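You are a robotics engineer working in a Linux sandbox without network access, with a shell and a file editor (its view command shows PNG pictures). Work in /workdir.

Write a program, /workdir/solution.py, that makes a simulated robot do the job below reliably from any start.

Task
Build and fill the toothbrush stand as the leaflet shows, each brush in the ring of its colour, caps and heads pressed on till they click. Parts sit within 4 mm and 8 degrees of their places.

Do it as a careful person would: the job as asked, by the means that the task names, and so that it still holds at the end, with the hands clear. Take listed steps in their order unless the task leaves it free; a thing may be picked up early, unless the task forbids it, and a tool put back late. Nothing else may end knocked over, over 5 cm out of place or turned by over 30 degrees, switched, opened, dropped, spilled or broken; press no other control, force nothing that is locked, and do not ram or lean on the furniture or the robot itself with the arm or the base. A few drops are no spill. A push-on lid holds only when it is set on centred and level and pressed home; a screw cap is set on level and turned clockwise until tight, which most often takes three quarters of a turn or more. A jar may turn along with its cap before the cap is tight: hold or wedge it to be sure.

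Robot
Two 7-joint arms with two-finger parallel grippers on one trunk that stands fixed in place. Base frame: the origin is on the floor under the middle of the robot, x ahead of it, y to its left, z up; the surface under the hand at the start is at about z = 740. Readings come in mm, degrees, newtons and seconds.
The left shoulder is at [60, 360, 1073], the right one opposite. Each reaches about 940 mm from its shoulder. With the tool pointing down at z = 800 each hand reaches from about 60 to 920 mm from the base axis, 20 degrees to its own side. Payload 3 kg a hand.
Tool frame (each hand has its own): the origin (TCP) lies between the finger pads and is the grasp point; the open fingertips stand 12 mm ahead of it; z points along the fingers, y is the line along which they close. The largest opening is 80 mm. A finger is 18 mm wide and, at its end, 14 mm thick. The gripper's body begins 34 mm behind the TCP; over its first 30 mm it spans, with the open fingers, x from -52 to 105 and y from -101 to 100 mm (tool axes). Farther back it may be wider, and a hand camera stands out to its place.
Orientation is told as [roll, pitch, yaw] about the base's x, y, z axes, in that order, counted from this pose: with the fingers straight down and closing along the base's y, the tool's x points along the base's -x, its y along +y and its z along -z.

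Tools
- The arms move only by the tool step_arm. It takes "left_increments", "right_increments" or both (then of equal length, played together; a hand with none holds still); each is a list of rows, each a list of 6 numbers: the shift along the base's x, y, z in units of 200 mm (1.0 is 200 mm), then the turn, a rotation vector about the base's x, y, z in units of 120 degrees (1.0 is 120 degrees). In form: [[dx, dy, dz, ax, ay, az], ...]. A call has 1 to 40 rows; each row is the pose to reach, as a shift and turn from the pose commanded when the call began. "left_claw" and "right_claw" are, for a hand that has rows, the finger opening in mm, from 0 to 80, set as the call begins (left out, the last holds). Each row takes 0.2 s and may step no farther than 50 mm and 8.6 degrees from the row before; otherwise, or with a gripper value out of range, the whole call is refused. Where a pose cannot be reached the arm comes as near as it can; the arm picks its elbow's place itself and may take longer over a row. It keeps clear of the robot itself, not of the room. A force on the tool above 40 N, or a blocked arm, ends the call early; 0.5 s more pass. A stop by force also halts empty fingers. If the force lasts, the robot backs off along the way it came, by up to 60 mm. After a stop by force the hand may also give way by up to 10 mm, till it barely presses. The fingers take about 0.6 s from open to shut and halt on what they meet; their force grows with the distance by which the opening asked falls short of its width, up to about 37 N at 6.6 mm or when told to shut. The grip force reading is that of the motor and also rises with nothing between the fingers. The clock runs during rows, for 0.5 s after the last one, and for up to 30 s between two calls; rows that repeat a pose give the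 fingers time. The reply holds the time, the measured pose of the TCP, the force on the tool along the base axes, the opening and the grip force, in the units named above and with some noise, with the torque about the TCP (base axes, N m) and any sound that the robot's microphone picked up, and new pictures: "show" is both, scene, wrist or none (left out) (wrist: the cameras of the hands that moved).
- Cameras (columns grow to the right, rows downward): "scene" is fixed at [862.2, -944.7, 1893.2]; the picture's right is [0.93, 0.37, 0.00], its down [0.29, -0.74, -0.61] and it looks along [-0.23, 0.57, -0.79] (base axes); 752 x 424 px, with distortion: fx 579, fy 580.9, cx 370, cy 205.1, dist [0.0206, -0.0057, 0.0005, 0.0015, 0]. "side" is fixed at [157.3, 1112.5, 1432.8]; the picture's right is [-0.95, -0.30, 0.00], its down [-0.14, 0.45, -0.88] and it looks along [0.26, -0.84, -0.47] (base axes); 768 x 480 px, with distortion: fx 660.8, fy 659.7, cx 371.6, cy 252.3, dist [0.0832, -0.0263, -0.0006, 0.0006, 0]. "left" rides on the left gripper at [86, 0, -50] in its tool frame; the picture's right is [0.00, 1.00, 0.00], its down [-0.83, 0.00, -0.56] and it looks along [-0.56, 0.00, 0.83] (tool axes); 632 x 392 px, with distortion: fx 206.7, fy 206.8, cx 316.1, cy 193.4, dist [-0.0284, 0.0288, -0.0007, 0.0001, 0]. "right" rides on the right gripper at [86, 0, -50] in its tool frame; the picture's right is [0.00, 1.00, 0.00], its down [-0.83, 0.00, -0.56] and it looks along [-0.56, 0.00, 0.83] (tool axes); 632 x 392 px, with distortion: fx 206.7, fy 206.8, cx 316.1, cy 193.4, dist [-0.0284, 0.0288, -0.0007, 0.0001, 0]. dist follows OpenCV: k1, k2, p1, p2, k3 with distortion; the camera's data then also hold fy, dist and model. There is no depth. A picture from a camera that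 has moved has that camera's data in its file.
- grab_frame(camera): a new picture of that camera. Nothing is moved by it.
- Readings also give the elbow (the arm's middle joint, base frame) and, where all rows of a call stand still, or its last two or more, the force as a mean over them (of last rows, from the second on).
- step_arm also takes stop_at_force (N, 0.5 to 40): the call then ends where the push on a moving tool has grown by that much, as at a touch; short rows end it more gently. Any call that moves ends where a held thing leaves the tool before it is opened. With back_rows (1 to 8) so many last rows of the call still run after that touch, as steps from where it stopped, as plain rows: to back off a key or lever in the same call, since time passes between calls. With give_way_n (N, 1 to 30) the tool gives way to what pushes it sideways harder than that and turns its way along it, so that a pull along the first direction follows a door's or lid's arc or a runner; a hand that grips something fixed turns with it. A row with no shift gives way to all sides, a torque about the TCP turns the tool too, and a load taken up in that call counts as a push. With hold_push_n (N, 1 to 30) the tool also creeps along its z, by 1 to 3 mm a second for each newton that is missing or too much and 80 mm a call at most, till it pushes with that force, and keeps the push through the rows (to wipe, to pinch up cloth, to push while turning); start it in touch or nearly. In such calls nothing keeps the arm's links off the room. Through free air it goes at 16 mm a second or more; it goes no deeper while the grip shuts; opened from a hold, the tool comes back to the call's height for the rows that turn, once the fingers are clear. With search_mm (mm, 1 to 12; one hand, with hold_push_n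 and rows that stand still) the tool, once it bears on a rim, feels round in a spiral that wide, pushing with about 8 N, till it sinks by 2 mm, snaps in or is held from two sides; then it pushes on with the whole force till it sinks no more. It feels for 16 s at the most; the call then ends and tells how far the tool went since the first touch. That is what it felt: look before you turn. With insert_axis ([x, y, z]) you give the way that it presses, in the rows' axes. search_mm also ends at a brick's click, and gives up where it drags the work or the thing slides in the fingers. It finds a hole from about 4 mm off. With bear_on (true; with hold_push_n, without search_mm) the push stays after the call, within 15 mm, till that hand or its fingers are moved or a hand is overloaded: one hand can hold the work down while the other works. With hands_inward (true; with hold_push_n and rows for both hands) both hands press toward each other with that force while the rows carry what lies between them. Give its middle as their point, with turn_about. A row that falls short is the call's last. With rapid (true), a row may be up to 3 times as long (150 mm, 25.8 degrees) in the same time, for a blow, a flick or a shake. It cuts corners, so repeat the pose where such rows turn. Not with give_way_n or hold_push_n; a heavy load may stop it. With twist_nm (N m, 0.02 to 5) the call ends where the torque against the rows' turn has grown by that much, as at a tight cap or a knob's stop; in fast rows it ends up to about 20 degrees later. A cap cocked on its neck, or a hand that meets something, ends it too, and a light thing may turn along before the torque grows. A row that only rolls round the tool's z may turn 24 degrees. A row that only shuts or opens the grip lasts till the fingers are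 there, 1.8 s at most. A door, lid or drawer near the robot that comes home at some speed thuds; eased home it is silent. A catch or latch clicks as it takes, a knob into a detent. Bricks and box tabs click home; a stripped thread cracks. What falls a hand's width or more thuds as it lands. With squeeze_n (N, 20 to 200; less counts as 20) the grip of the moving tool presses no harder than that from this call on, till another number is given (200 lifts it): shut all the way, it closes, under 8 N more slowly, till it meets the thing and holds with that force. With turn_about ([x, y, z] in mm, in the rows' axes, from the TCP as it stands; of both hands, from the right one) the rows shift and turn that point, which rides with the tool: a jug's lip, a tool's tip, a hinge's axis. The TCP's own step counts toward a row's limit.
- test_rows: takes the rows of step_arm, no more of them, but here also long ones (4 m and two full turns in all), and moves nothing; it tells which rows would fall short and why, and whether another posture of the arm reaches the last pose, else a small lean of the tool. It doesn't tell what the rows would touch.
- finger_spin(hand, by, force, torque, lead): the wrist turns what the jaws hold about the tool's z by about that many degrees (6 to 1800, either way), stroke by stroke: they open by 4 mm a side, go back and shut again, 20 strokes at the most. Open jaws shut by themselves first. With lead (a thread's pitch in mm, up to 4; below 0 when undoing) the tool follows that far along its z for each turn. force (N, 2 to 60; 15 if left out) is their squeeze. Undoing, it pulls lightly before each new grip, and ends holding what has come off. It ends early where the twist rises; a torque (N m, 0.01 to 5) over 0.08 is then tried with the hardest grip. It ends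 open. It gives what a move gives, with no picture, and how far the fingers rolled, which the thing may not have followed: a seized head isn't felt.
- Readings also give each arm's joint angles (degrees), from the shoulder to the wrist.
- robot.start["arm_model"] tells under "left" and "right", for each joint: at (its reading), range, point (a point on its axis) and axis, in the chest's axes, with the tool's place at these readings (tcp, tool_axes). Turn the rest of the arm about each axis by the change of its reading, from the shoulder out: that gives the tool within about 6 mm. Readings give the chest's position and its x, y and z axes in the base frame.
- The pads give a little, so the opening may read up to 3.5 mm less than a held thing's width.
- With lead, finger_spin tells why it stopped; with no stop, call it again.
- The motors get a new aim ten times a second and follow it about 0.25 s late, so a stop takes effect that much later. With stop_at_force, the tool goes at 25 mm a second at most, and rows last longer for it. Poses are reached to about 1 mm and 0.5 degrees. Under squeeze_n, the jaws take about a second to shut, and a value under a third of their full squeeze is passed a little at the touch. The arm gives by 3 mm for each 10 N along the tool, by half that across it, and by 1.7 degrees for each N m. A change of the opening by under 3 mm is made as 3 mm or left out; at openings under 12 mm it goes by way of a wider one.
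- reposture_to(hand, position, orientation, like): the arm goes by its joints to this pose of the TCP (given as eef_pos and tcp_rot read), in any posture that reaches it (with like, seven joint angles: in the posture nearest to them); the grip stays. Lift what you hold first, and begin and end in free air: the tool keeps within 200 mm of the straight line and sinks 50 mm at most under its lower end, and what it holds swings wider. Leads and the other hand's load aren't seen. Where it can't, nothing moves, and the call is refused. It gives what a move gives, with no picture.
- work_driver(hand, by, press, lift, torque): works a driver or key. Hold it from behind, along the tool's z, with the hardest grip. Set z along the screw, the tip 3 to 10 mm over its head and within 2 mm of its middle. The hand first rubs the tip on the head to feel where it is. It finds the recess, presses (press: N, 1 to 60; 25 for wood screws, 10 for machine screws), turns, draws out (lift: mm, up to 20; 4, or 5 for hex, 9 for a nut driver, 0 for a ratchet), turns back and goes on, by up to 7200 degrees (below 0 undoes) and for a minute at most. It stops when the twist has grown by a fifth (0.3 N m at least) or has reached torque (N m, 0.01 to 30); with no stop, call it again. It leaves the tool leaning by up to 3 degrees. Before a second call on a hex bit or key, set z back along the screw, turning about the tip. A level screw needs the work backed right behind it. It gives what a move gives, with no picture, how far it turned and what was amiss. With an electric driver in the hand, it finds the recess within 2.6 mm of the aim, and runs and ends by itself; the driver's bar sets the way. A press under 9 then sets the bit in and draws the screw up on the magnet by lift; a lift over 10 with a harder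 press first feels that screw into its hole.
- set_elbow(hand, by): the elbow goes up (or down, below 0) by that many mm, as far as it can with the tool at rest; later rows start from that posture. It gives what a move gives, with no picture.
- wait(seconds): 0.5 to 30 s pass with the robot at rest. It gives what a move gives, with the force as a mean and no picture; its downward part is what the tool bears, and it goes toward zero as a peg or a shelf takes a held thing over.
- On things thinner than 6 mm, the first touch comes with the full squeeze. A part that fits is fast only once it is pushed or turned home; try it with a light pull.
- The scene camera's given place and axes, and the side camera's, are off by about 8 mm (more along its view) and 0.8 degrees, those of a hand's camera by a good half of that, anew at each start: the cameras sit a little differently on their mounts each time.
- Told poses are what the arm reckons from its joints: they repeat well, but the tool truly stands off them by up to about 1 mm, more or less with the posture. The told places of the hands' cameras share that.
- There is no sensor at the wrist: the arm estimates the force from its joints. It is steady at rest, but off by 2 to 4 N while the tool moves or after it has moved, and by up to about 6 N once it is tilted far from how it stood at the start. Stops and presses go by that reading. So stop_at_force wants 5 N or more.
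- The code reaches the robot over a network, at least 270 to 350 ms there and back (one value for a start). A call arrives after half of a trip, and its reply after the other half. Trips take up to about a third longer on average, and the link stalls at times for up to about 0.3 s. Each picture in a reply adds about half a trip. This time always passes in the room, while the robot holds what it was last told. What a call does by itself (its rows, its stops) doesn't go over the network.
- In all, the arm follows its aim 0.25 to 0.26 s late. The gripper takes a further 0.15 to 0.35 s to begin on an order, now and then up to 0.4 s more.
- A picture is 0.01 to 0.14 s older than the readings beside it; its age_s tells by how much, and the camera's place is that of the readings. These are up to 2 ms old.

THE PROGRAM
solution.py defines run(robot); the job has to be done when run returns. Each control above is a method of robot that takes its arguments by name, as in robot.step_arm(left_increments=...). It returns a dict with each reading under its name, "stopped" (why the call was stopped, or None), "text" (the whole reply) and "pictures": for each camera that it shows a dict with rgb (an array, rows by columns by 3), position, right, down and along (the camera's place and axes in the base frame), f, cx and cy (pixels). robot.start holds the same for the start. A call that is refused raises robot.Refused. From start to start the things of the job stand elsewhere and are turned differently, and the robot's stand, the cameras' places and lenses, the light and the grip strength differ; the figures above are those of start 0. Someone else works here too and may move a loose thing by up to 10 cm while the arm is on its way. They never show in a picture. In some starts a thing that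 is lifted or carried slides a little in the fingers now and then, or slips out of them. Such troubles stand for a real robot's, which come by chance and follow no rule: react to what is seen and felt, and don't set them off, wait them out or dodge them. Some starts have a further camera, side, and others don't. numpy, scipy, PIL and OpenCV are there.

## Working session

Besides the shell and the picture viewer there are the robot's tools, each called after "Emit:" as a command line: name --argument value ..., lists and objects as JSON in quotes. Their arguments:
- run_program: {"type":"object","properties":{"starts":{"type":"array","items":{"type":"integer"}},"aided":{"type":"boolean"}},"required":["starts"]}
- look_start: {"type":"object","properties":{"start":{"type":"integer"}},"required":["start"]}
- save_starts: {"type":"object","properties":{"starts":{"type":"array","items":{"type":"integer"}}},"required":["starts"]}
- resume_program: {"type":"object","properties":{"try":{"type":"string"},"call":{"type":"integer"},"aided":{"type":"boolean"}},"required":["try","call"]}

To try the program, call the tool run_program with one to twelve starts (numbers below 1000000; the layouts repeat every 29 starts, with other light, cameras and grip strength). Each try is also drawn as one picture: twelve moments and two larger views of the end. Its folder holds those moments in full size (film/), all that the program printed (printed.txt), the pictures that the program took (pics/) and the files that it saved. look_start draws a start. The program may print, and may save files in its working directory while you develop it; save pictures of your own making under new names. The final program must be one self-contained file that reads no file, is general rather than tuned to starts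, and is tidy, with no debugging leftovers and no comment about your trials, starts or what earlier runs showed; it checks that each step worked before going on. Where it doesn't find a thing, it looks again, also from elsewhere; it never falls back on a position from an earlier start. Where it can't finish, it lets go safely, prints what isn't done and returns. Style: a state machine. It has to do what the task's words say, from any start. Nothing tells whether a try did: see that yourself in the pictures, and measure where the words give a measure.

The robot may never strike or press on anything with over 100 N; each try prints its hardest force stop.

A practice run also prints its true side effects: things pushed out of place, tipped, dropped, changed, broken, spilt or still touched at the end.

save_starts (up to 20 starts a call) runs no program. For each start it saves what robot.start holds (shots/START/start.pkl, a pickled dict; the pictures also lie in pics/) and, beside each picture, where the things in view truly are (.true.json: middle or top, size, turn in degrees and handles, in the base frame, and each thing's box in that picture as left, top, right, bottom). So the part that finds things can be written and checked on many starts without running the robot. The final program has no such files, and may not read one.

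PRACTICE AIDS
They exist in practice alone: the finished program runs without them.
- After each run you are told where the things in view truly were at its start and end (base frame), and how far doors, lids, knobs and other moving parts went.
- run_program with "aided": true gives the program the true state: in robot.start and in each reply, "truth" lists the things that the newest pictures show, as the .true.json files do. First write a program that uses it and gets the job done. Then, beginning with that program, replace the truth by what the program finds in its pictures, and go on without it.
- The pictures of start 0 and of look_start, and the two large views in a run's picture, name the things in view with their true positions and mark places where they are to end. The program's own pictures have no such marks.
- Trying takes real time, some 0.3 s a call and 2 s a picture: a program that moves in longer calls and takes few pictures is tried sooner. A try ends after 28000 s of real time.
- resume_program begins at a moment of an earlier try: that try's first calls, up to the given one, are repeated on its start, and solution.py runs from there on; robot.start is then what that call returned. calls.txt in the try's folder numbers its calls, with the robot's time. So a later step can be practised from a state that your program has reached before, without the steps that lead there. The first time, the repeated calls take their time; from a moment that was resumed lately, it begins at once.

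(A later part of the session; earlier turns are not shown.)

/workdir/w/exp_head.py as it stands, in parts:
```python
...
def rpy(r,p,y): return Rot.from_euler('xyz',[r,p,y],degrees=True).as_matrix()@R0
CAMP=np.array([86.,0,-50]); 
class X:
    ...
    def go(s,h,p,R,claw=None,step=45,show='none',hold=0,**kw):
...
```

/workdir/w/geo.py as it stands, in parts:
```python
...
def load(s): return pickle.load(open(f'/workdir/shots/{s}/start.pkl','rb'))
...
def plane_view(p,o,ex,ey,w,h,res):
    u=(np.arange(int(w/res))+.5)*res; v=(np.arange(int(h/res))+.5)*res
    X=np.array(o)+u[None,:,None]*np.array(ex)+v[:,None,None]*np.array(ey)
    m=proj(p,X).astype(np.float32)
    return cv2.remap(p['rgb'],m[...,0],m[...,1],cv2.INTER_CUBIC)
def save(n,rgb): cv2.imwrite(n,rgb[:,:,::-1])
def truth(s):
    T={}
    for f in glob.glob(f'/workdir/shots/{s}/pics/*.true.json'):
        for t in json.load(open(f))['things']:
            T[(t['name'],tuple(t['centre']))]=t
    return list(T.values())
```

View /workdir/w/a.png

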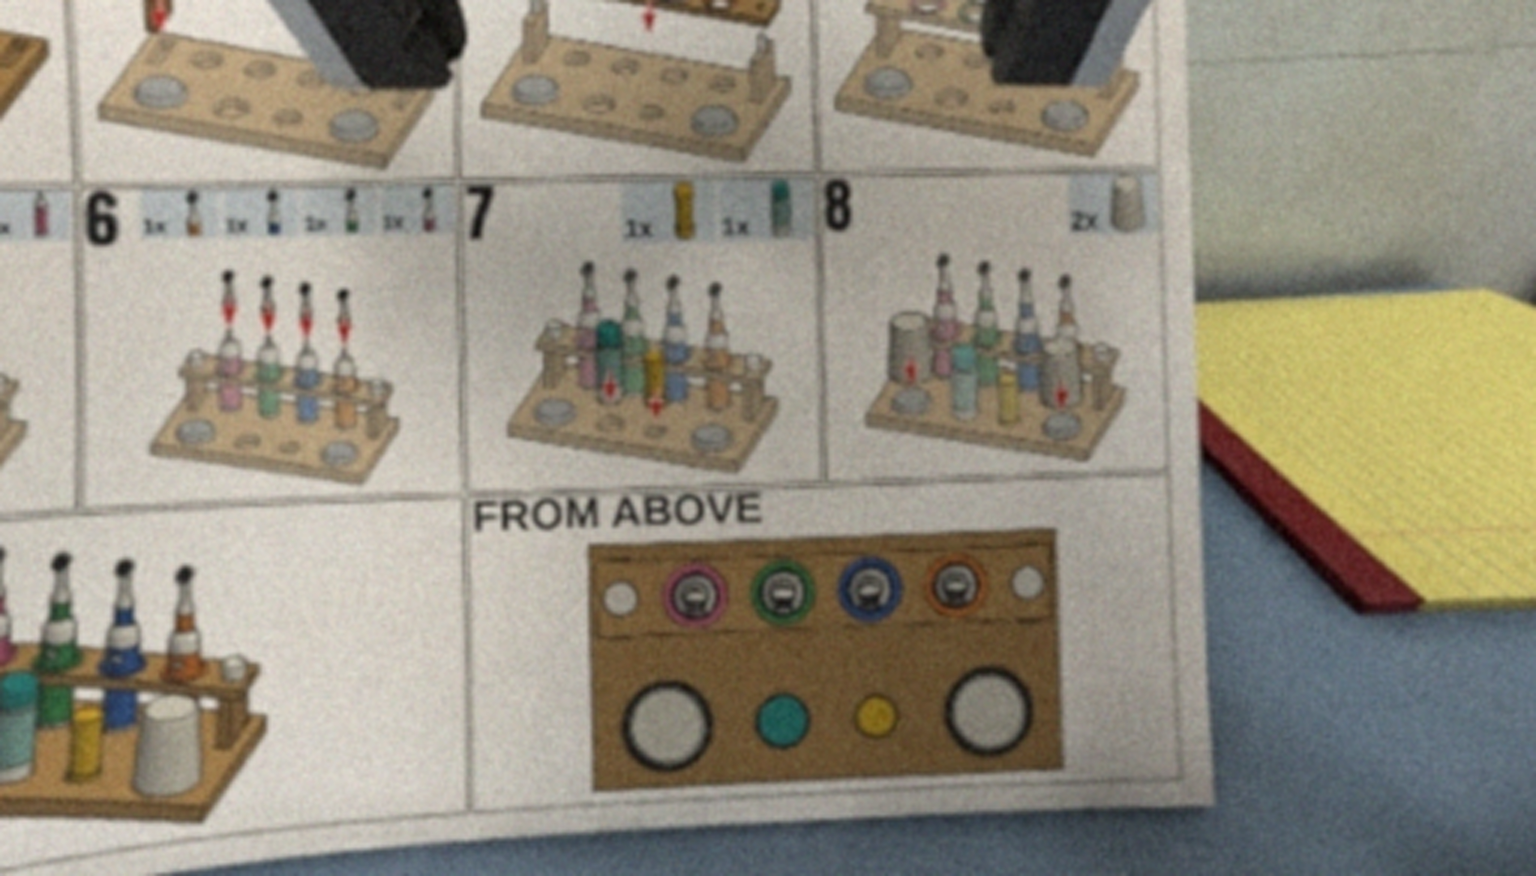

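View /workdir/w/c.png

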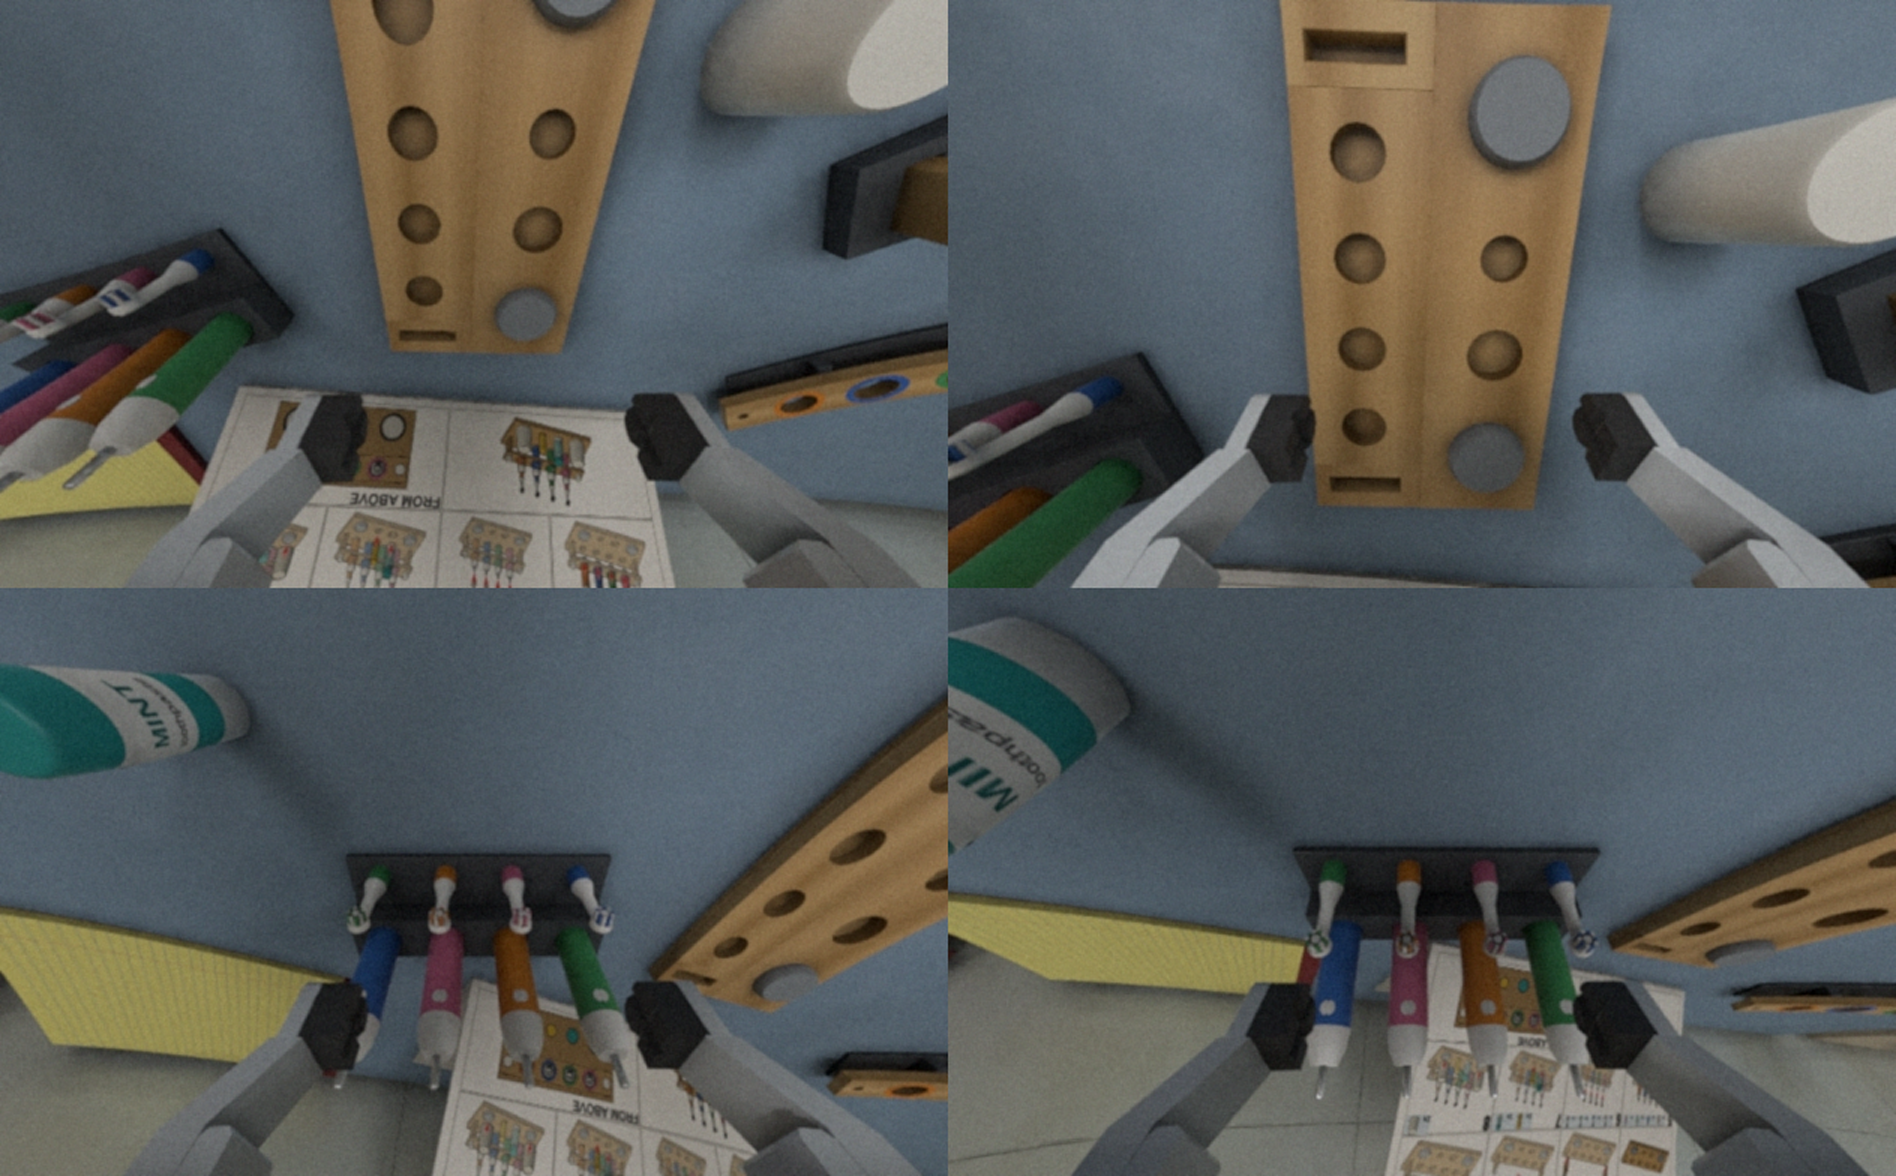

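View /workdir/w/d.png

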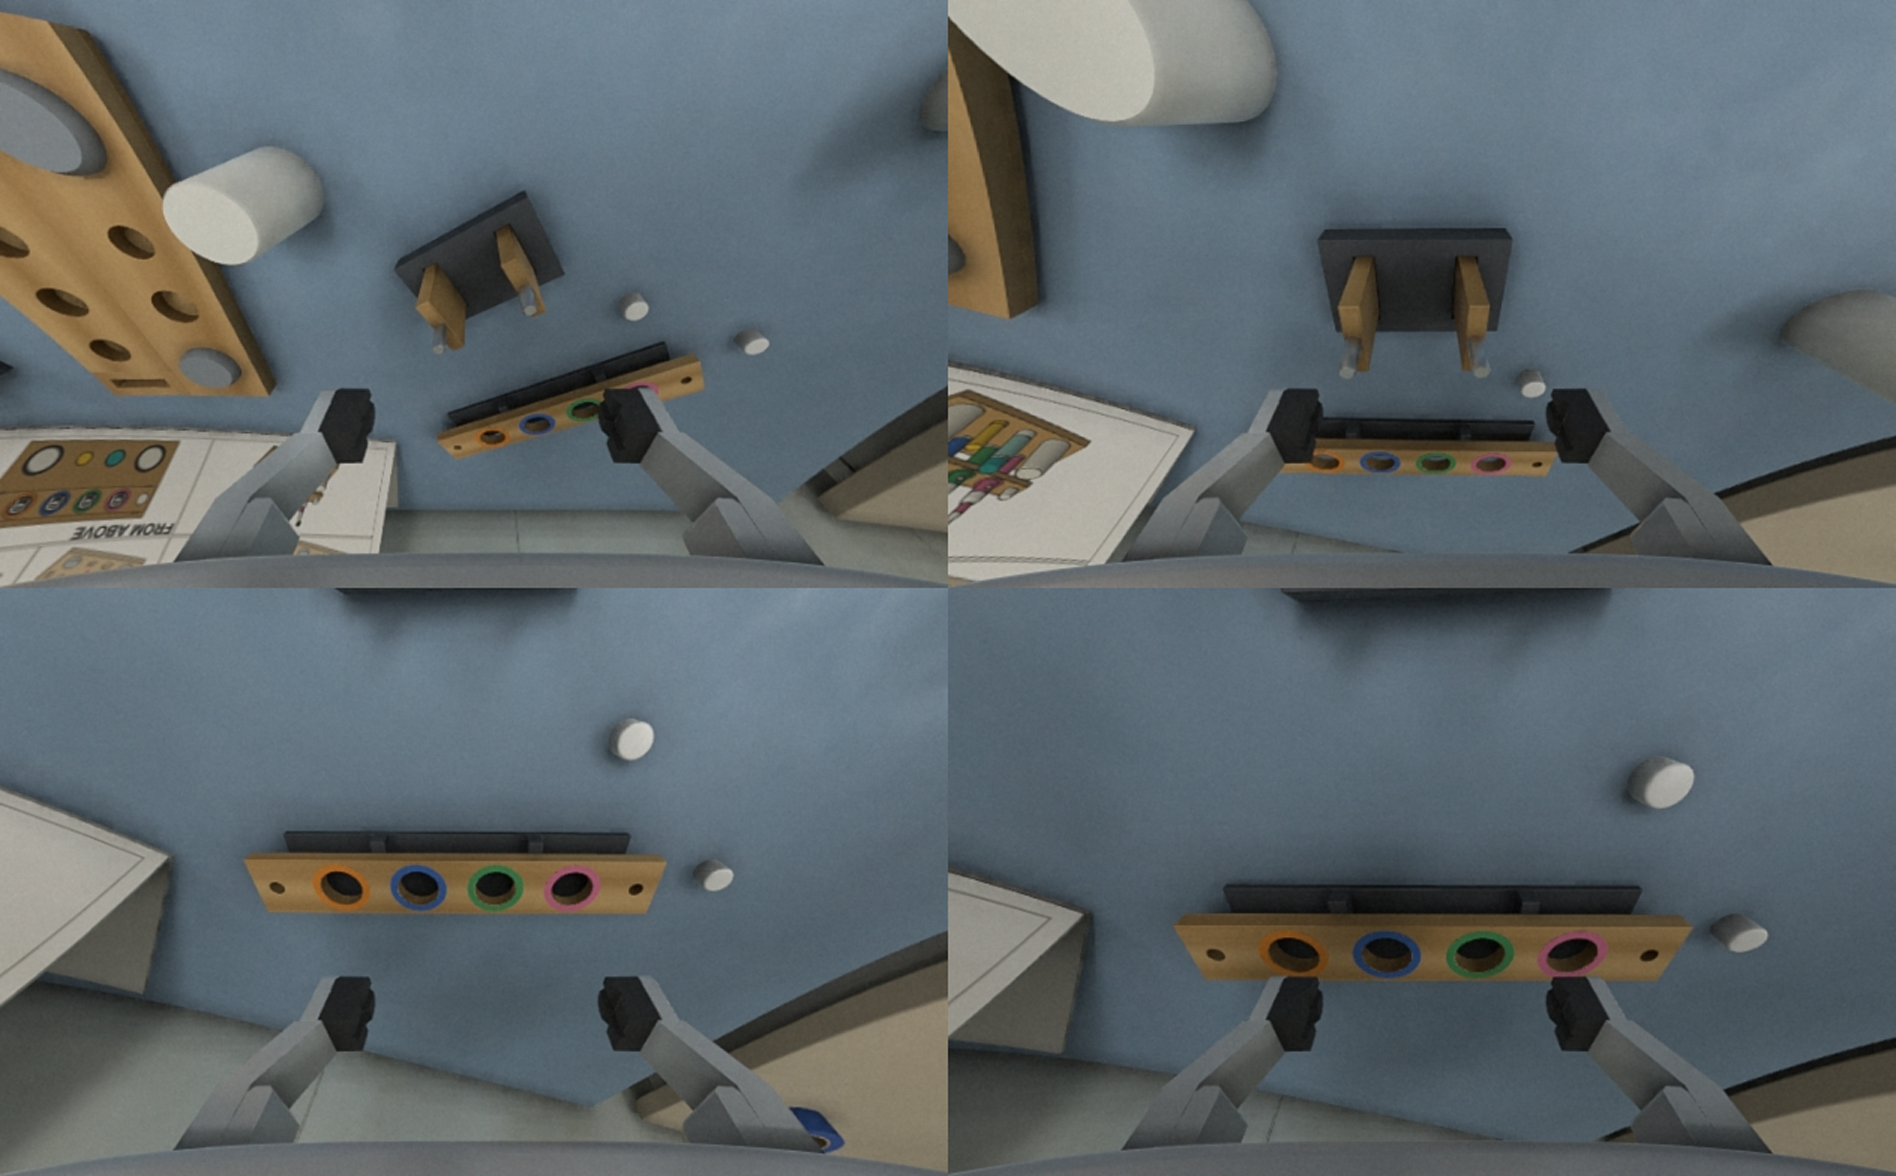

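Emit:
save_starts --starts '[29,36,58,65,94,123,53,82,44,73]'

```text
shots/29: start.pkl, pics/000_scene.true.json, pics/000_right.true.json, pics/000_left.true.json, pics/000_side.true.json
shots/36: start.pkl, pics/000_scene.true.json, pics/000_right.true.json, pics/000_left.true.json, pics/000_side.true.json
shots/58: start.pkl, pics/000_scene.true.json, pics/000_right.true.json, pics/000_left.true.json, pics/000_side.true.json
shots/65: start.pkl, pics/000_scene.true.json, pics/000_right.true.json, pics/000_left.true.json, pics/000_side.true.json
shots/94: start.pkl, pics/000_scene.true.json, pics/000_right.true.json, pics/000_left.true.json, pics/000_side.true.json
shots/123: start.pkl, pics/000_scene.true.json, pics/000_right.true.json, pics/000_left.true.json, pics/000_side.true.json
shots/53: start.pkl, pics/000_scene.true.json, pics/000_right.true.json, pics/000_left.true.json, pics/000_side.true.json
shots/82: start.pkl, pics/000_scene.true.json, pics/000_right.true.json, pics/000_left.true.json, pics/000_side.true.json
shots/44: start.pkl, pics/000_scene.true.json, pics/000_right.true.json, pics/000_left.true.json, pics/000_side.true.json
shots/73: start.pkl, pics/000_scene.true.json, pics/000_right.true.json, pics/000_left.true.json, pics/000_side.true.json
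```

```bash
cd /workdir/w; python3 -c "
from geo import *
import pickle
def L(n,c): return pickle.load(open(f'../runs/003_start0/{n}.pkl','rb'))['pictures'][c]
a=np.radians(178); ex=np.array([np.cos(a),np.sin(a),0]); ey=np.array([-np.sin(a),np.cos(a),0])
out=[]
for n in ['base0','base1']:
    p=L(n,'right')
    im=plane_view(p,np.array([531,-144,759])-ex*160+ey*90,ex,-ey,320,180,0.25).copy()
    for u in range(-160,161,20):
        cv2.line(im,((u+160)*4,0),((u+160)*4,8),(255,255,0),1)
    out.append(im)
save('a.png',np.vstack(out))
for s in [0,29,58,7,36,65,94,123,24,53,82]:
    T=truth(s); print(s,[(t['name'],t['centre'],t['yaw']) for t in T if t['name'] in ('bamboo base','brush shelf','sand timer')],list(load(s)['pictures'].keys()))
"
```

```text
0 [('bamboo base', [531.0, -144.0, 753.0], 178.0), ('brush shelf', [695.0, 221.0, 762.0], -62.0), ('sand timer', [337.0, -209.0, 774.0], 138.0)] ['scene', 'right', 'left', 'side']
29 [('bamboo base', [531.0, -144.0, 753.0], 178.0), ('brush shelf', [695.0, 221.0, 762.0], -62.0), ('sand timer', [337.0, -209.0, 774.0], 138.0)] ['scene', 'right', 'left', 'side']
58 [('bamboo base', [531.0, -144.0, 753.0], 178.0), ('brush shelf', [695.0, 221.0, 762.0], -62.0), ('sand timer', [337.0, -210.0, 774.0], 138.0)] ['scene', 'right', 'left', 'side']
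7 [('bamboo base', [808.0, -97.0, 753.0], -84.0), ('brush shelf', [870.0, 286.0, 762.0], -93.0), ('sand timer', [650.0, 3.0, 774.0], 136.0)] ['scene', 'right', 'left', 'side']
36 [('bamboo base', [808.0, -97.0, 753.0], -84.0), ('brush shelf', [870.0, 286.0, 762.0], -93.0), ('sand timer', [650.0, 3.0, 774.0], 136.0)] ['scene', 'right', 'left', 'side']
65 [('bamboo base', [808.0, -97.0, 753.0], -84.0), ('brush shelf', [870.0, 286.0, 762.0], -93.0), ('sand timer', [650.0, 3.0, 774.0], 136.0)] ['scene', 'right', 'left', 'side']
94 [('bamboo base', [808.0, -97.0, 753.0], -84.0), ('brush shelf', [870.0, 286.0, 762.0], -93.0), ('sand timer', [650.0, 3.0, 774.0], 136.0)] ['scene', 'right', 'left', 'side']
123 [('bamboo base', [808.0, -97.0, 753.0], -84.0), ('brush shelf', [870.0, 286.0, 762.0], -93.0), ('sand timer', [650.0, 3.0, 774.0], 136.0)] ['scene', 'right', 'left', 'side']
24 [('bamboo base', [630.0, -47.0, 753.0], 2.0), ('brush shelf', [768.0, 284.0, 762.0], -90.0), ('sand timer', [775.0, -278.0, 774.0], 116.0)] ['scene', 'right', 'left', 'side']
53 [('bamboo base', [630.0, -47.0, 753.0], 2.0), ('brush shelf', [768.0, 284.0, 762.0], -90.0), ('sand timer', [775.0, -278.0, 774.0], 116.0)] ['scene', 'right', 'left', 'side']
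82 [('bamboo base', [630.0, -47.0, 753.0], 2.0), ('brush shelf', [768.0, 284.0, 762.0], -90.0), ('sand timer', [775.0, -278.0, 774.0], 116.0)] ['scene', 'right', 'left', 'side']
```

View /workdir/w/a.png

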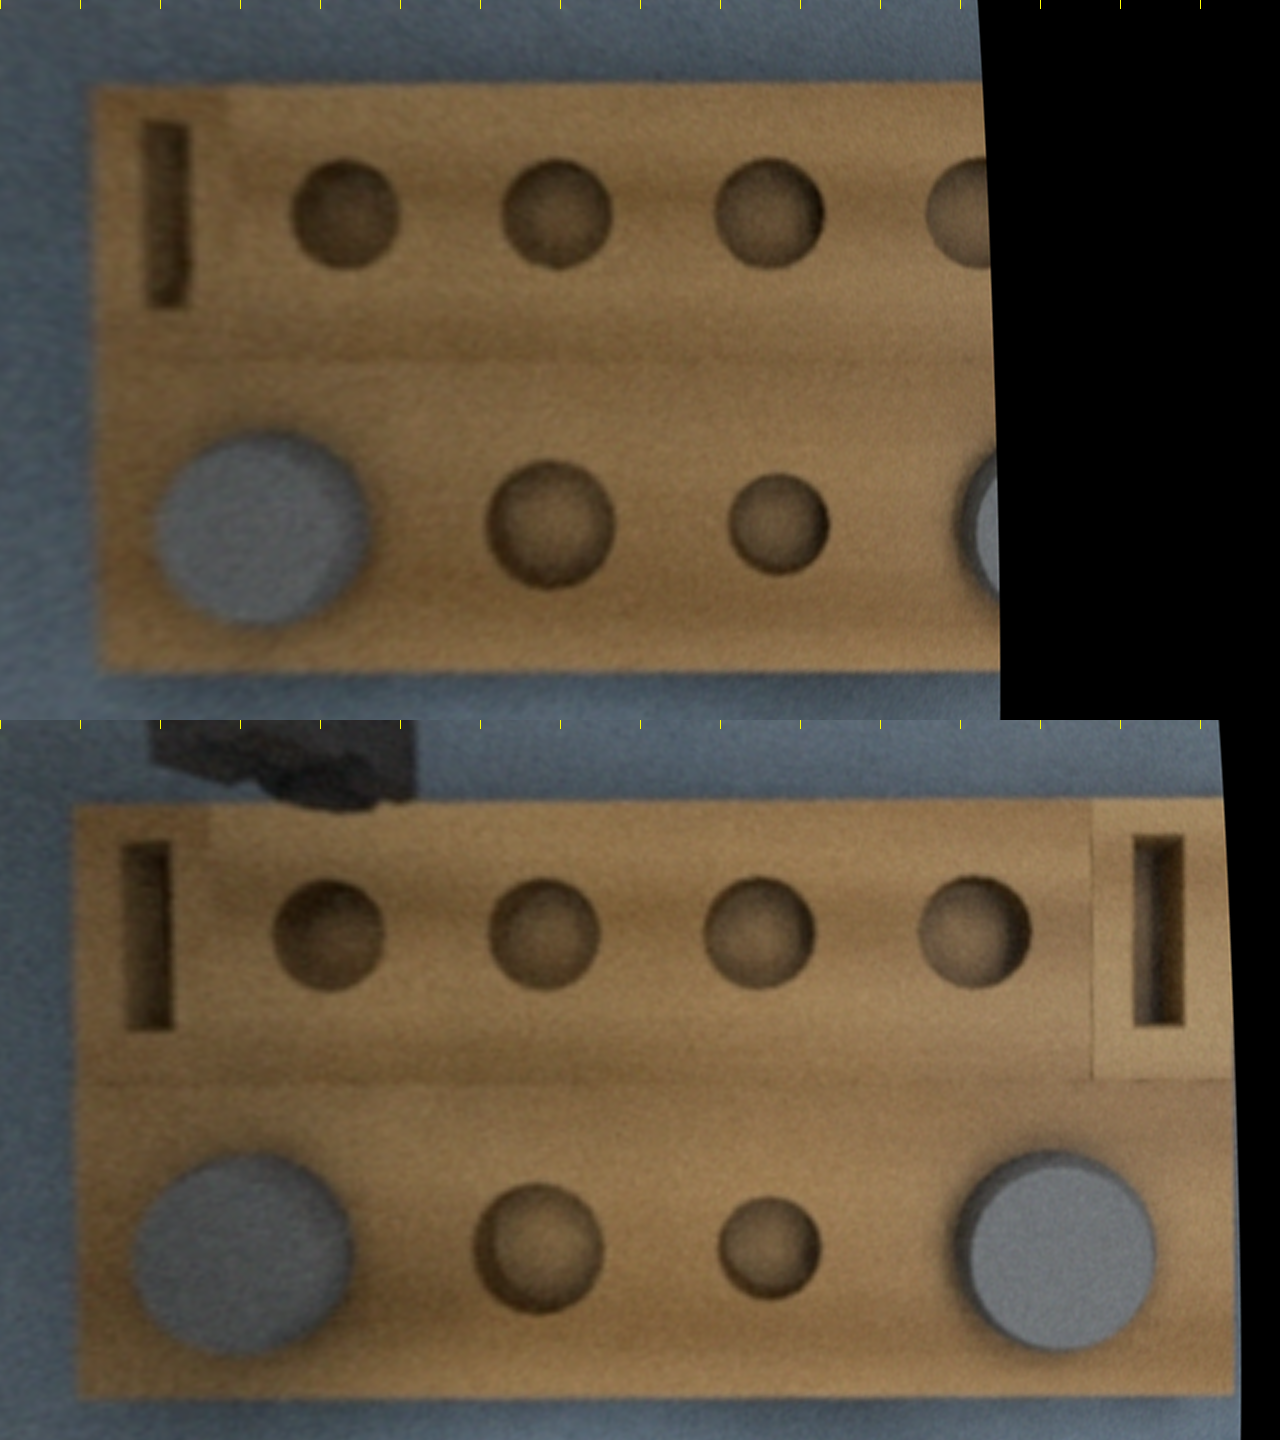

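```bash
cd /workdir; cat w/exp_head.py > solution.py; cat >> solution.py <<'E'
def run(robot):
    x=X(robot); D=[]
    def view(h,c,dist,yaw,pitch,tag,roll=0):
        R=Rot.from_euler('z',yaw,degrees=True).as_matrix()@rpy(roll,pitch,0)
        al=R@np.array([-0.56,0,0.828])
        p=np.array(c,float)-al*dist-R@CAMP
        r=x.go(h,p,R,show='wrist',hold=1)
        D.append(dict(tag=tag,hand=h,pic=r['pictures'][h],pos=r[h+'_eef_pos'],rot=r[h+'_tcp_rot'],q=r[h+'_joint angles']))
    B=[627,-29,760]
    x.go('left',[400,500,1050],rpy(0,0,0))
    for yaw,pitch,dist in [(0,0,260),(0,20,200),(-45,10,230),(-80,0,250),(0,34,300),(45,10,230),(100,0,250),(140,10,230),(180,0,260),(100,20,280),(10,-10,300)]:
        view('right',B,dist,yaw,pitch,'base')
    x.go('right',[560,-340,1000],rpy(0,0,0))
    view('right',[660,-335,800],220,0,0,'rack')
    view('right',[660,-335,800],200,0,25,'rack')
    view('right',[660,-335,800],210,80,0,'rack')
    view('right',[660,-335,800],230,170,0,'rack')
    view('right',[660,-335,800],210,80,0,'rack')
    view('right',[719,-559,780],190,0,0,'timer')
    view('right',[719,-559,780],140,-20,-25,'timer')
    x.go('right',[560,-340,1000],rpy(0,0,0))
    view('right',[472,-92,800],180,0,0,'disp')
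    view('right',[472,-92,800],180,90,-10,'disp')
    x.go('right',[400,-500,1050],rpy(0,0,0))
    for yaw,pitch,dist in [(0,0,260),(0,20,200),(45,10,230),(0,34,300),(-45,10,230),(-100,0,250),(-140,10,230),(-180,0,260),(-100,20,280),(10,-10,300)]:
        view('left',B,dist,yaw,pitch,'base')
    view('left',[639,208,790],170,0,0,'boards')
    view('left',[639,208,790],170,-90,0,'boards')
    view('left',[639,208,790],170,-45,0,'boards')
    view('left',[738,311,767],230,0,20,'shelf')
    view('left',[738,311,767],230,-90,10,'shelf')
    view('left',[475,240,750],200,-90,10,'caps')
    view('left',[475,240,750],200,0,10,'caps')
    view('left',[504,389,780],190,0,0,'cup')
    view('left',[504,389,780],190,-70,0,'cup')
    pickle.dump(D,open('D.pkl','wb'))
E
```

```text
(no output)
```

Emit:
run_program --starts '[8]'

```text
start 8: the program ran to its end; ended at 120 s after 43 calls; force stops 0; side effects: none; picture: runs/005_start8/film.png
truly, at the start (base frame, mm): bamboo base middle [627.0, -29.0, 753.0], turned -79.0 degrees; side board middle [639.0, 238.0, 784.0], turned -90.0 degrees; rinsing cup middle [620.0, 341.0, 775.0], turned 160.0 degrees; side board middle [639.0, 178.0, 784.0], turned -90.0 degrees; rinsing cup middle [504.0, 389.0, 775.0], turned 153.0 degrees; brush shelf middle [738.0, 311.0, 762.0], turned -88.0 degrees; pink brush handle middle [685.0, -362.0, 810.0], turned -91.0 degrees; green brush handle middle [686.0, -262.0, 810.0], turned -91.0 degrees; blue brush handle middle [685.0, -412.0, 810.0], turned -91.0 degrees; orange brush handle middle [686.0, -312.0, 810.0], turned -91.0 degrees; toothpaste dispenser middle [472.0, -92.0, 789.0], turned -21.0 degrees; sand timer middle [719.0, -559.0, 774.0], turned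 -91.0 degrees; pin cap middle [500.0, 238.0, 747.0], turned 22.0 degrees; pin cap middle [449.0, 247.0, 747.0], turned 84.0 degrees; pink brush head middle [635.0, -311.0, 778.0], turned -91.0 degrees; green brush head middle [634.0, -411.0, 778.0], turned -91.0 degrees
truly, at the end (base frame, mm): bamboo base middle [627.0, -29.0, 753.0], turned -79.0 degrees; side board middle [639.0, 238.0, 784.0], turned -90.0 degrees; rinsing cup middle [620.0, 341.0, 775.0], turned 160.0 degrees; side board middle [639.0, 178.0, 784.0], turned -90.0 degrees; rinsing cup middle [504.0, 389.0, 775.0], turned 153.0 degrees; brush shelf middle [738.0, 311.0, 762.0], turned -88.0 degrees; pink brush handle middle [685.0, -362.0, 810.0], turned -91.0 degrees; green brush handle middle [686.0, -262.0, 810.0], turned -91.0 degrees; blue brush handle middle [685.0, -412.0, 810.0], turned -91.0 degrees; orange brush handle middle [686.0, -312.0, 810.0], turned -91.0 degrees; toothpaste dispenser middle [472.0, -92.0, 789.0], turned -21.0 degrees; sand timer middle [719.0, -559.0, 774.0], turned -91.0 degrees; pin cap middle [500.0, 238.0, 747.0], turned 22.0 degrees; pin cap middle [449.0, 247.0, 747.0], turned 84.0 degrees; pink brush head middle [635.0, -311.0, 778.0], turned -91.0 degrees; green brush head middle [634.0, -411.0, 778.0], turned -91.0 degrees
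 905.7] err [-12.84  -2.26 -13.94] [-5.16 -1.91  9.35] F [0.5, 0.0, -0.8] w 80.0 0.1 stop None t 80.5 [13.0, 36.8, 25.2, 95.7, -14.6, 56.5, 7.2]
go left [636.4  24.2 917. ] err [-12.08  -2.38 -13.9 ] [-4.39  4.64  9.01] F [1.0, 0.4, -1.2] w 80.0 0.1 stop None t 83.1 [-2.0, 36.6, 36.3, 100.2, -18.5, 51.9, -50.3]
go left [640.6 -17.6 905.7] err [-12.71  -2.82 -14.44] [-1.39  5.09  9.44] F [-0.2, -0.2, 0.1] w 80.0 0.2 stop None t 85.3 [5.3, 42.9, 36.9, 91.3, -35.2, 59.6, -76.0]
go left [686.6 -29.  925.3] err [-13.    -2.1  -14.38] [3.63 4.81 9.03] F [0.1, 0.6, -1.1] w 80.0 0.0 stop None t 87.5 [5.1, 54.6, 43.0, 70.7, -35.0, 74.0, -122.6]
go left [627.8 -24.7 955.1] err [-13.05  -2.57 -13.99] [-4.69  1.49  9.83] F [-0.3, 0.1, -1.0] w 80.0 0.0 stop None t 90.7 [15.3, 40.0, 30.0, 83.2, -30.7, 75.0, -37.6]
go left [513.5 -49.  941.1] err [-13.34  -2.49 -13.95] [-4.41 -5.91  8.13] F [-0.8, 0.4, 0.2] w 80.0 0.0 stop None t 94.7 [30.1, 16.7, 14.0, 123.2, -27.7, 31.4, 84.5]
go left [629.8 208.  880.8] err [-12.4   -2.   -14.46] [-3.81 -5.12  8.91] F [-0.7, 0.9, 0.2] w 80.0 0.0 stop None t 97.3 [-3.2, 22.0, 17.9, 125.8, -9.7, 27.5, 30.4]
go left [639.  217.2 880.8] err [-12.4   -2.7  -14.06] [-4.91  3.62  9.13] F [0.3, -0.1, -1.6] w 80.0 0.1 stop None t 100.7 [-23.7, 29.9, 37.8, 117.8, -18.5, 41.5, -56.0]
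go left [632.5 214.5 880.8] err [-12.09  -2.31 -14.06] [-6.26 -0.71  8.92] F [-0.3, -0.1, -0.1] w 80.0 0.0 stop None t 103.0 [-15.7, 24.9, 29.3, 123.0, -11.2, 33.0, -15.7]
go left [745.8 311.  913.6] err [-12.71  -2.5  -14.01] [-0.46 -4.86  9.77] F [-0.5, -0.5, -0.3] w 80.0 0.0 stop None t 105.4 [-8.3, 42.9, 15.6, 79.9, -6.3, 73.1, 16.9]
go left [738.  328.8 912.7] err [-12.1   -1.86 -14.04] [-4.98  1.99  9.51] F [0.4, 0.3, -0.7] w 80.0 0.1 stop None t 108.8 [-20.4, 37.3, 28.8, 95.2, -25.7, 57.6, -61.8]
go left [475.  245.5 868.4] err [-12.8   -2.53 -13.86] [-4.98  1.99  9.61] F [-0.3, 0.2, -0.6] w 80.0 0.1 stop None t 111.4 [-22.8, 6.6, 38.1, 149.6, -15.4, 30.5, -51.6]
go left [469.5 240.  868.4] err [-12.27  -1.7  -14.06] [-2.   -4.88  9.51] F [-1.1, -0.6, -0.2] w 80.0 0.2 stop None t 114.8 [-16.4, 5.3, 32.0, 151.0, 3.4, 28.3, 21.7]
go left [483.6 389.  887.3] err [-12.4   -2.   -13.82] [-3.64 -4.71  8.94] F [-1.0, 1.3, 0.4] w 80.0 0.1 stop None t 116.8 [-25.6, -1.1, 22.4, 157.0, 11.8, 19.6, -5.2]
go left [497.  408.2 887.3] err [-12.62  -1.87 -14.52] [-6.11  1.83  8.91] F [-1.1, -0.7, 0.1] w 80.0 0.0 stop None t 119.8 [-26.6, 2.7, 19.4, 149.8, 10.2, 30.2, -77.2]
```

```bash
cd /workdir; cut -c1-220 runs/005_start8/printed.txt | head -32
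```

```text
go left [ 400.  500. 1050.] err [1.5 0.  0.4] [ 0.  -0.1  0. ] F [-0.8, -0.1, -0.6] w 80.0 0.0 stop None t 2.9 [-6.6, -31.6, -15.0, 151.9, -9.1, 59.1, -14.7]
go right [567.4 -29.  925.3] err [-0.6  -0.4  -0.28] [0.  0.  0.1] F [0.2, -2.6, 1.9] w 80.0 0.1 stop None t 5.3 [22.4, 20.3, 11.2, 114.4, -5.4, 45.8, 36.7]
go right [642.1 -29.  877.5] err [-0.11 -0.7  -0.32] [-0.09  0.1  -0.17] F [-1.3, 0.8, 1.5] w 80.0 0.0 stop None t 7.1 [18.6, 45.4, 11.7, 78.3, 1.0, 74.7, 28.0]
go right [614.4 -16.4 905.7] err [-0.04  0.14  0.56] [ 0.21 -0.21 -0.25] F [-1.1, -0.7, -0.3] w 80.0 0.0 stop None t 9.5 [24.7, 30.1, 5.7, 101.2, 8.8, 51.5, 69.3]
go right [617.6  24.2 917. ] err [-0.22 -0.18  0.1 ] [-0.13  0.18 -0.1 ] F [-1.2, -0.4, 0.8] w 80.0 0.1 stop None t 11.7 [38.0, 32.0, -4.0, 96.4, 2.7, 51.9, 113.0]
go right [670.  -29.  970.3] err [-3.96  1.5  -3.73] [-1.25 -1.65 -4.33] F [-0.9, -1.6, 2.9] w 80.0 0.1 stop None t 15.0 [20.9, 68.7, 11.9, 23.5, 5.3, 116.5, 34.0]
go right [614.4 -41.6 905.7] err [-4.64  2.46 -2.94] [ 1.53 -0.63 -4.51] F [0.7, -0.7, 1.0] w 80.0 0.0 stop None t 17.9 [14.0, 32.1, 18.9, 98.9, -12.4, 59.6, -2.4]
go right [636.4 -82.2 917. ] err [-4.48  2.08 -3.  ] [ 1.42  1.41 -4.48] F [-0.5, -0.3, 1.4] w 80.0 0.0 stop None t 20.5 [-0.6, 29.2, 28.8, 106.3, -15.5, 49.2, -60.1]
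go right [640.6 -40.4 905.7] err [-5.11  2.32 -2.84] [ 0.64  1.58 -4.6 ] F [0.0, -1.2, 0.0] w 80.0 0.1 stop None t 22.6 [4.6, 33.7, 29.8, 101.6, -31.9, 51.2, -84.7]
go right [686.6 -29.  925.3] err [-4.3   1.9  -3.28] [-1.23  1.65 -4.58] F [0.5, 0.7, 0.0] w 80.0 0.0 stop None t 24.9 [-0.8, 44.7, 38.5, 84.2, -29.5, 63.6, -131.6]
go right [627.8 -33.3 955.1] err [-4.45  2.57 -3.29] [ 1.52 -0.08 -4.7 ] F [0.5, -1.8, 0.7] w 80.0 0.0 stop None t 28.1 [16.3, 32.0, 22.1, 92.3, -29.3, 70.3, -45.8]
go right [513.5 -49.  941.1] err [-4.94  1.91 -3.25] [ 2.28 -1.51 -4.4 ] F [-0.6, -2.1, 1.5] w 80.0 0.1 stop None t 31.7 [18.5, 7.3, 16.4, 135.0, -13.1, 27.3, 40.2]
go right [ 560. -340. 1000.] err [-4.4  3.7 -2.7] [ 1.45 -1.46 -4.38] F [-0.6, -1.5, 1.2] w 80.0 0.1 stop None t 34.8 [1.1, -4.0, 1.3, 135.5, 2.0, 47.0, 5.5]
go right [ 622.8 -335.   932.2] err [-4.2   1.8  -2.06] [ 1.43 -1.76 -4.48] F [0.2, -0.6, 0.0] w 80.0 0.0 stop None t 37.3 [1.3, 12.0, 1.3, 126.1, 1.5, 40.1, 5.8]
go right [ 685.3 -335.   915.8] err [-4.29  2.   -2.46] [-0.71 -1.67 -4.41] F [1.7, -1.0, 2.3] w 80.0 0.0 stop None t 39.1 [-0.4, 36.7, 3.0, 86.2, 0.3, 80.3, 6.8]
go right [ 654.5 -366.1  923.9] err [-4.21  2.22 -2.68] [ 1.94  0.91 -4.58] F [-1.5, 0.3, 0.9] w 80.0 0.1 stop None t 42.3 [-15.3, 19.0, 15.1, 117.3, -4.1, 45.2, -73.5]
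go right [ 702.1 -342.4  940.4] err [-4.75  2.33 -2.04] [-1.11  1.98 -4.28] F [-0.4, -1.9, 1.9] w 80.0 0.1 stop None t 45.7 [-22.6, 27.4, 27.4, 103.9, -16.3, 54.6, -153.5]
go right [ 654.5 -366.1  923.9] err [-4.41  2.12 -2.48] [ 1.86  1.03 -4.68] F [0.3, 0.1, 1.7] w 80.0 0.1 stop None t 49.9 [-15.0, 19.1, 14.7, 117.2, -4.1, 45.5, -73.4]
go right [ 698.6 -559.   887.3] err [-3.9   1.8  -3.22] [ 1.23 -1.75 -4.68] F [0.3, -0.2, -0.1] w 80.0 0.2 stop None t 53.0 [-14.9, 32.2, -2.9, 101.8, 4.5, 44.7, -15.9]
go right [ 699.3 -551.8  843. ] err [-4.49  2.53 -3.26] [ 2.17 -2.53 -3.66] F [0.3, -1.1, 1.0] w 80.0 0.0 stop None t 55.0 [-11.4, 33.8, -3.4, 119.2, 13.4, 0.4, -2.9]
go right [ 560. -340. 1000.] err [-4.9  2.5 -3. ] [ 1.42 -1.96 -4.57] F [-1.7, -1.3, 1.8] w 80.0 0.0 stop None t 57.4 [7.7, -4.3, -5.4, 136.0, 1.2, 46.3, 6.1]
go right [457.2 -92.  899. ] err [-4.6   2.3  -3.84] [ 1.34 -1.65 -4.38] F [0.1, -3.2, 0.5] w 80.0 0.0 stop None t 60.0 [22.7, 4.8, 11.7, 143.5, -1.8, 29.7, 40.2]
go right [ 472.  -123.8  895. ] err [-3.9   2.27 -2.97] [ 1.79  2.09 -4.28] F [-0.2, -2.3, 1.2] w 80.0 0.0 stop None t 63.4 [11.2, 4.6, 17.9, 145.1, 21.1, 27.4, -75.1]
go right [ 400. -500. 1050.] err [-4.7  1.9 -3.5] [ 1.34 -1.46 -4.58] F [0.5, -0.3, 1.2] w 80.0 0.1 stop None t 66.8 [-27.4, -32.3, 4.2, 154.0, 4.8, 57.4, -21.8]
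go left [567.4 -29.  925.3] err [ 0.9  -0.2  -0.48] [ 0.  -0.1  0. ] F [-0.3, 0.2, -1.0] w 80.0 0.1 stop None t 71.2 [23.4, 26.0, 15.3, 106.1, -8.9, 49.0, 43.1]
go left [642.1 -29.  877.5] err [-0.01  0.1  -0.62] [ 0.09  0.1  -0.23] F [0.0, 0.0, 0.1] w 80.0 0.1 stop None t 73.0 [21.0, 52.7, 15.9, 66.3, -2.1, 79.4, 33.2]
go left [614.4 -41.6 905.7] err [-0.14 -0.14 -0.44] [-0.21 -0.07 -0.07] F [0.4, -0.7, 0.7] w 80.0 0.0 stop None t 75.4 [25.8, 35.5, 9.6, 92.9, 5.5, 54.0, 75.3]
go left [670.  -29.  970.3] err [-12.86  -2.6  -14.13] [ 1.99 -4.94  9.45] F [0.9, -1.3, -0.7] w 80.0 0.0 stop None t 77.8 [23.5, 67.7, 16.1, 27.7, 3.2, 108.4, 43.1]
go left [614.4 -16.4 905.7] err [-12.84  -2.26 -13.94] [-5.16 -1.91  9.35] F [0.5, 0.0, -0.8] w 80.0 0.1 stop None t 80.5 [13.0, 36.8, 25.2, 95.7, -14.6, 56.5, 7.2]
go left [636.4  24.2 917. ] err [-12.08  -2.38 -13.9 ] [-4.39  4.64  9.01] F [1.0, 0.4, -1.2] w 80.0 0.1 stop None t 83.1 [-2.0, 36.6, 36.3, 100.2, -18.5, 51.9, -50.3]
go left [640.6 -17.6 905.7] err [-12.71  -2.82 -14.44] [-1.39  5.09  9.44] F [-0.2, -0.2, 0.1] w 80.0 0.2 stop None t 85.3 [5.3, 42.9, 36.9, 91.3, -35.2, 59.6, -76.0]
go left [686.6 -29.  925.3] err [-13.    -2.1  -14.38] [3.63 4.81 9.03] F [0.1, 0.6, -1.1] w 80.0 0.0 stop None t 87.5 [5.1, 54.6, 43.0, 70.7, -35.0, 74.0, -122.6]
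```

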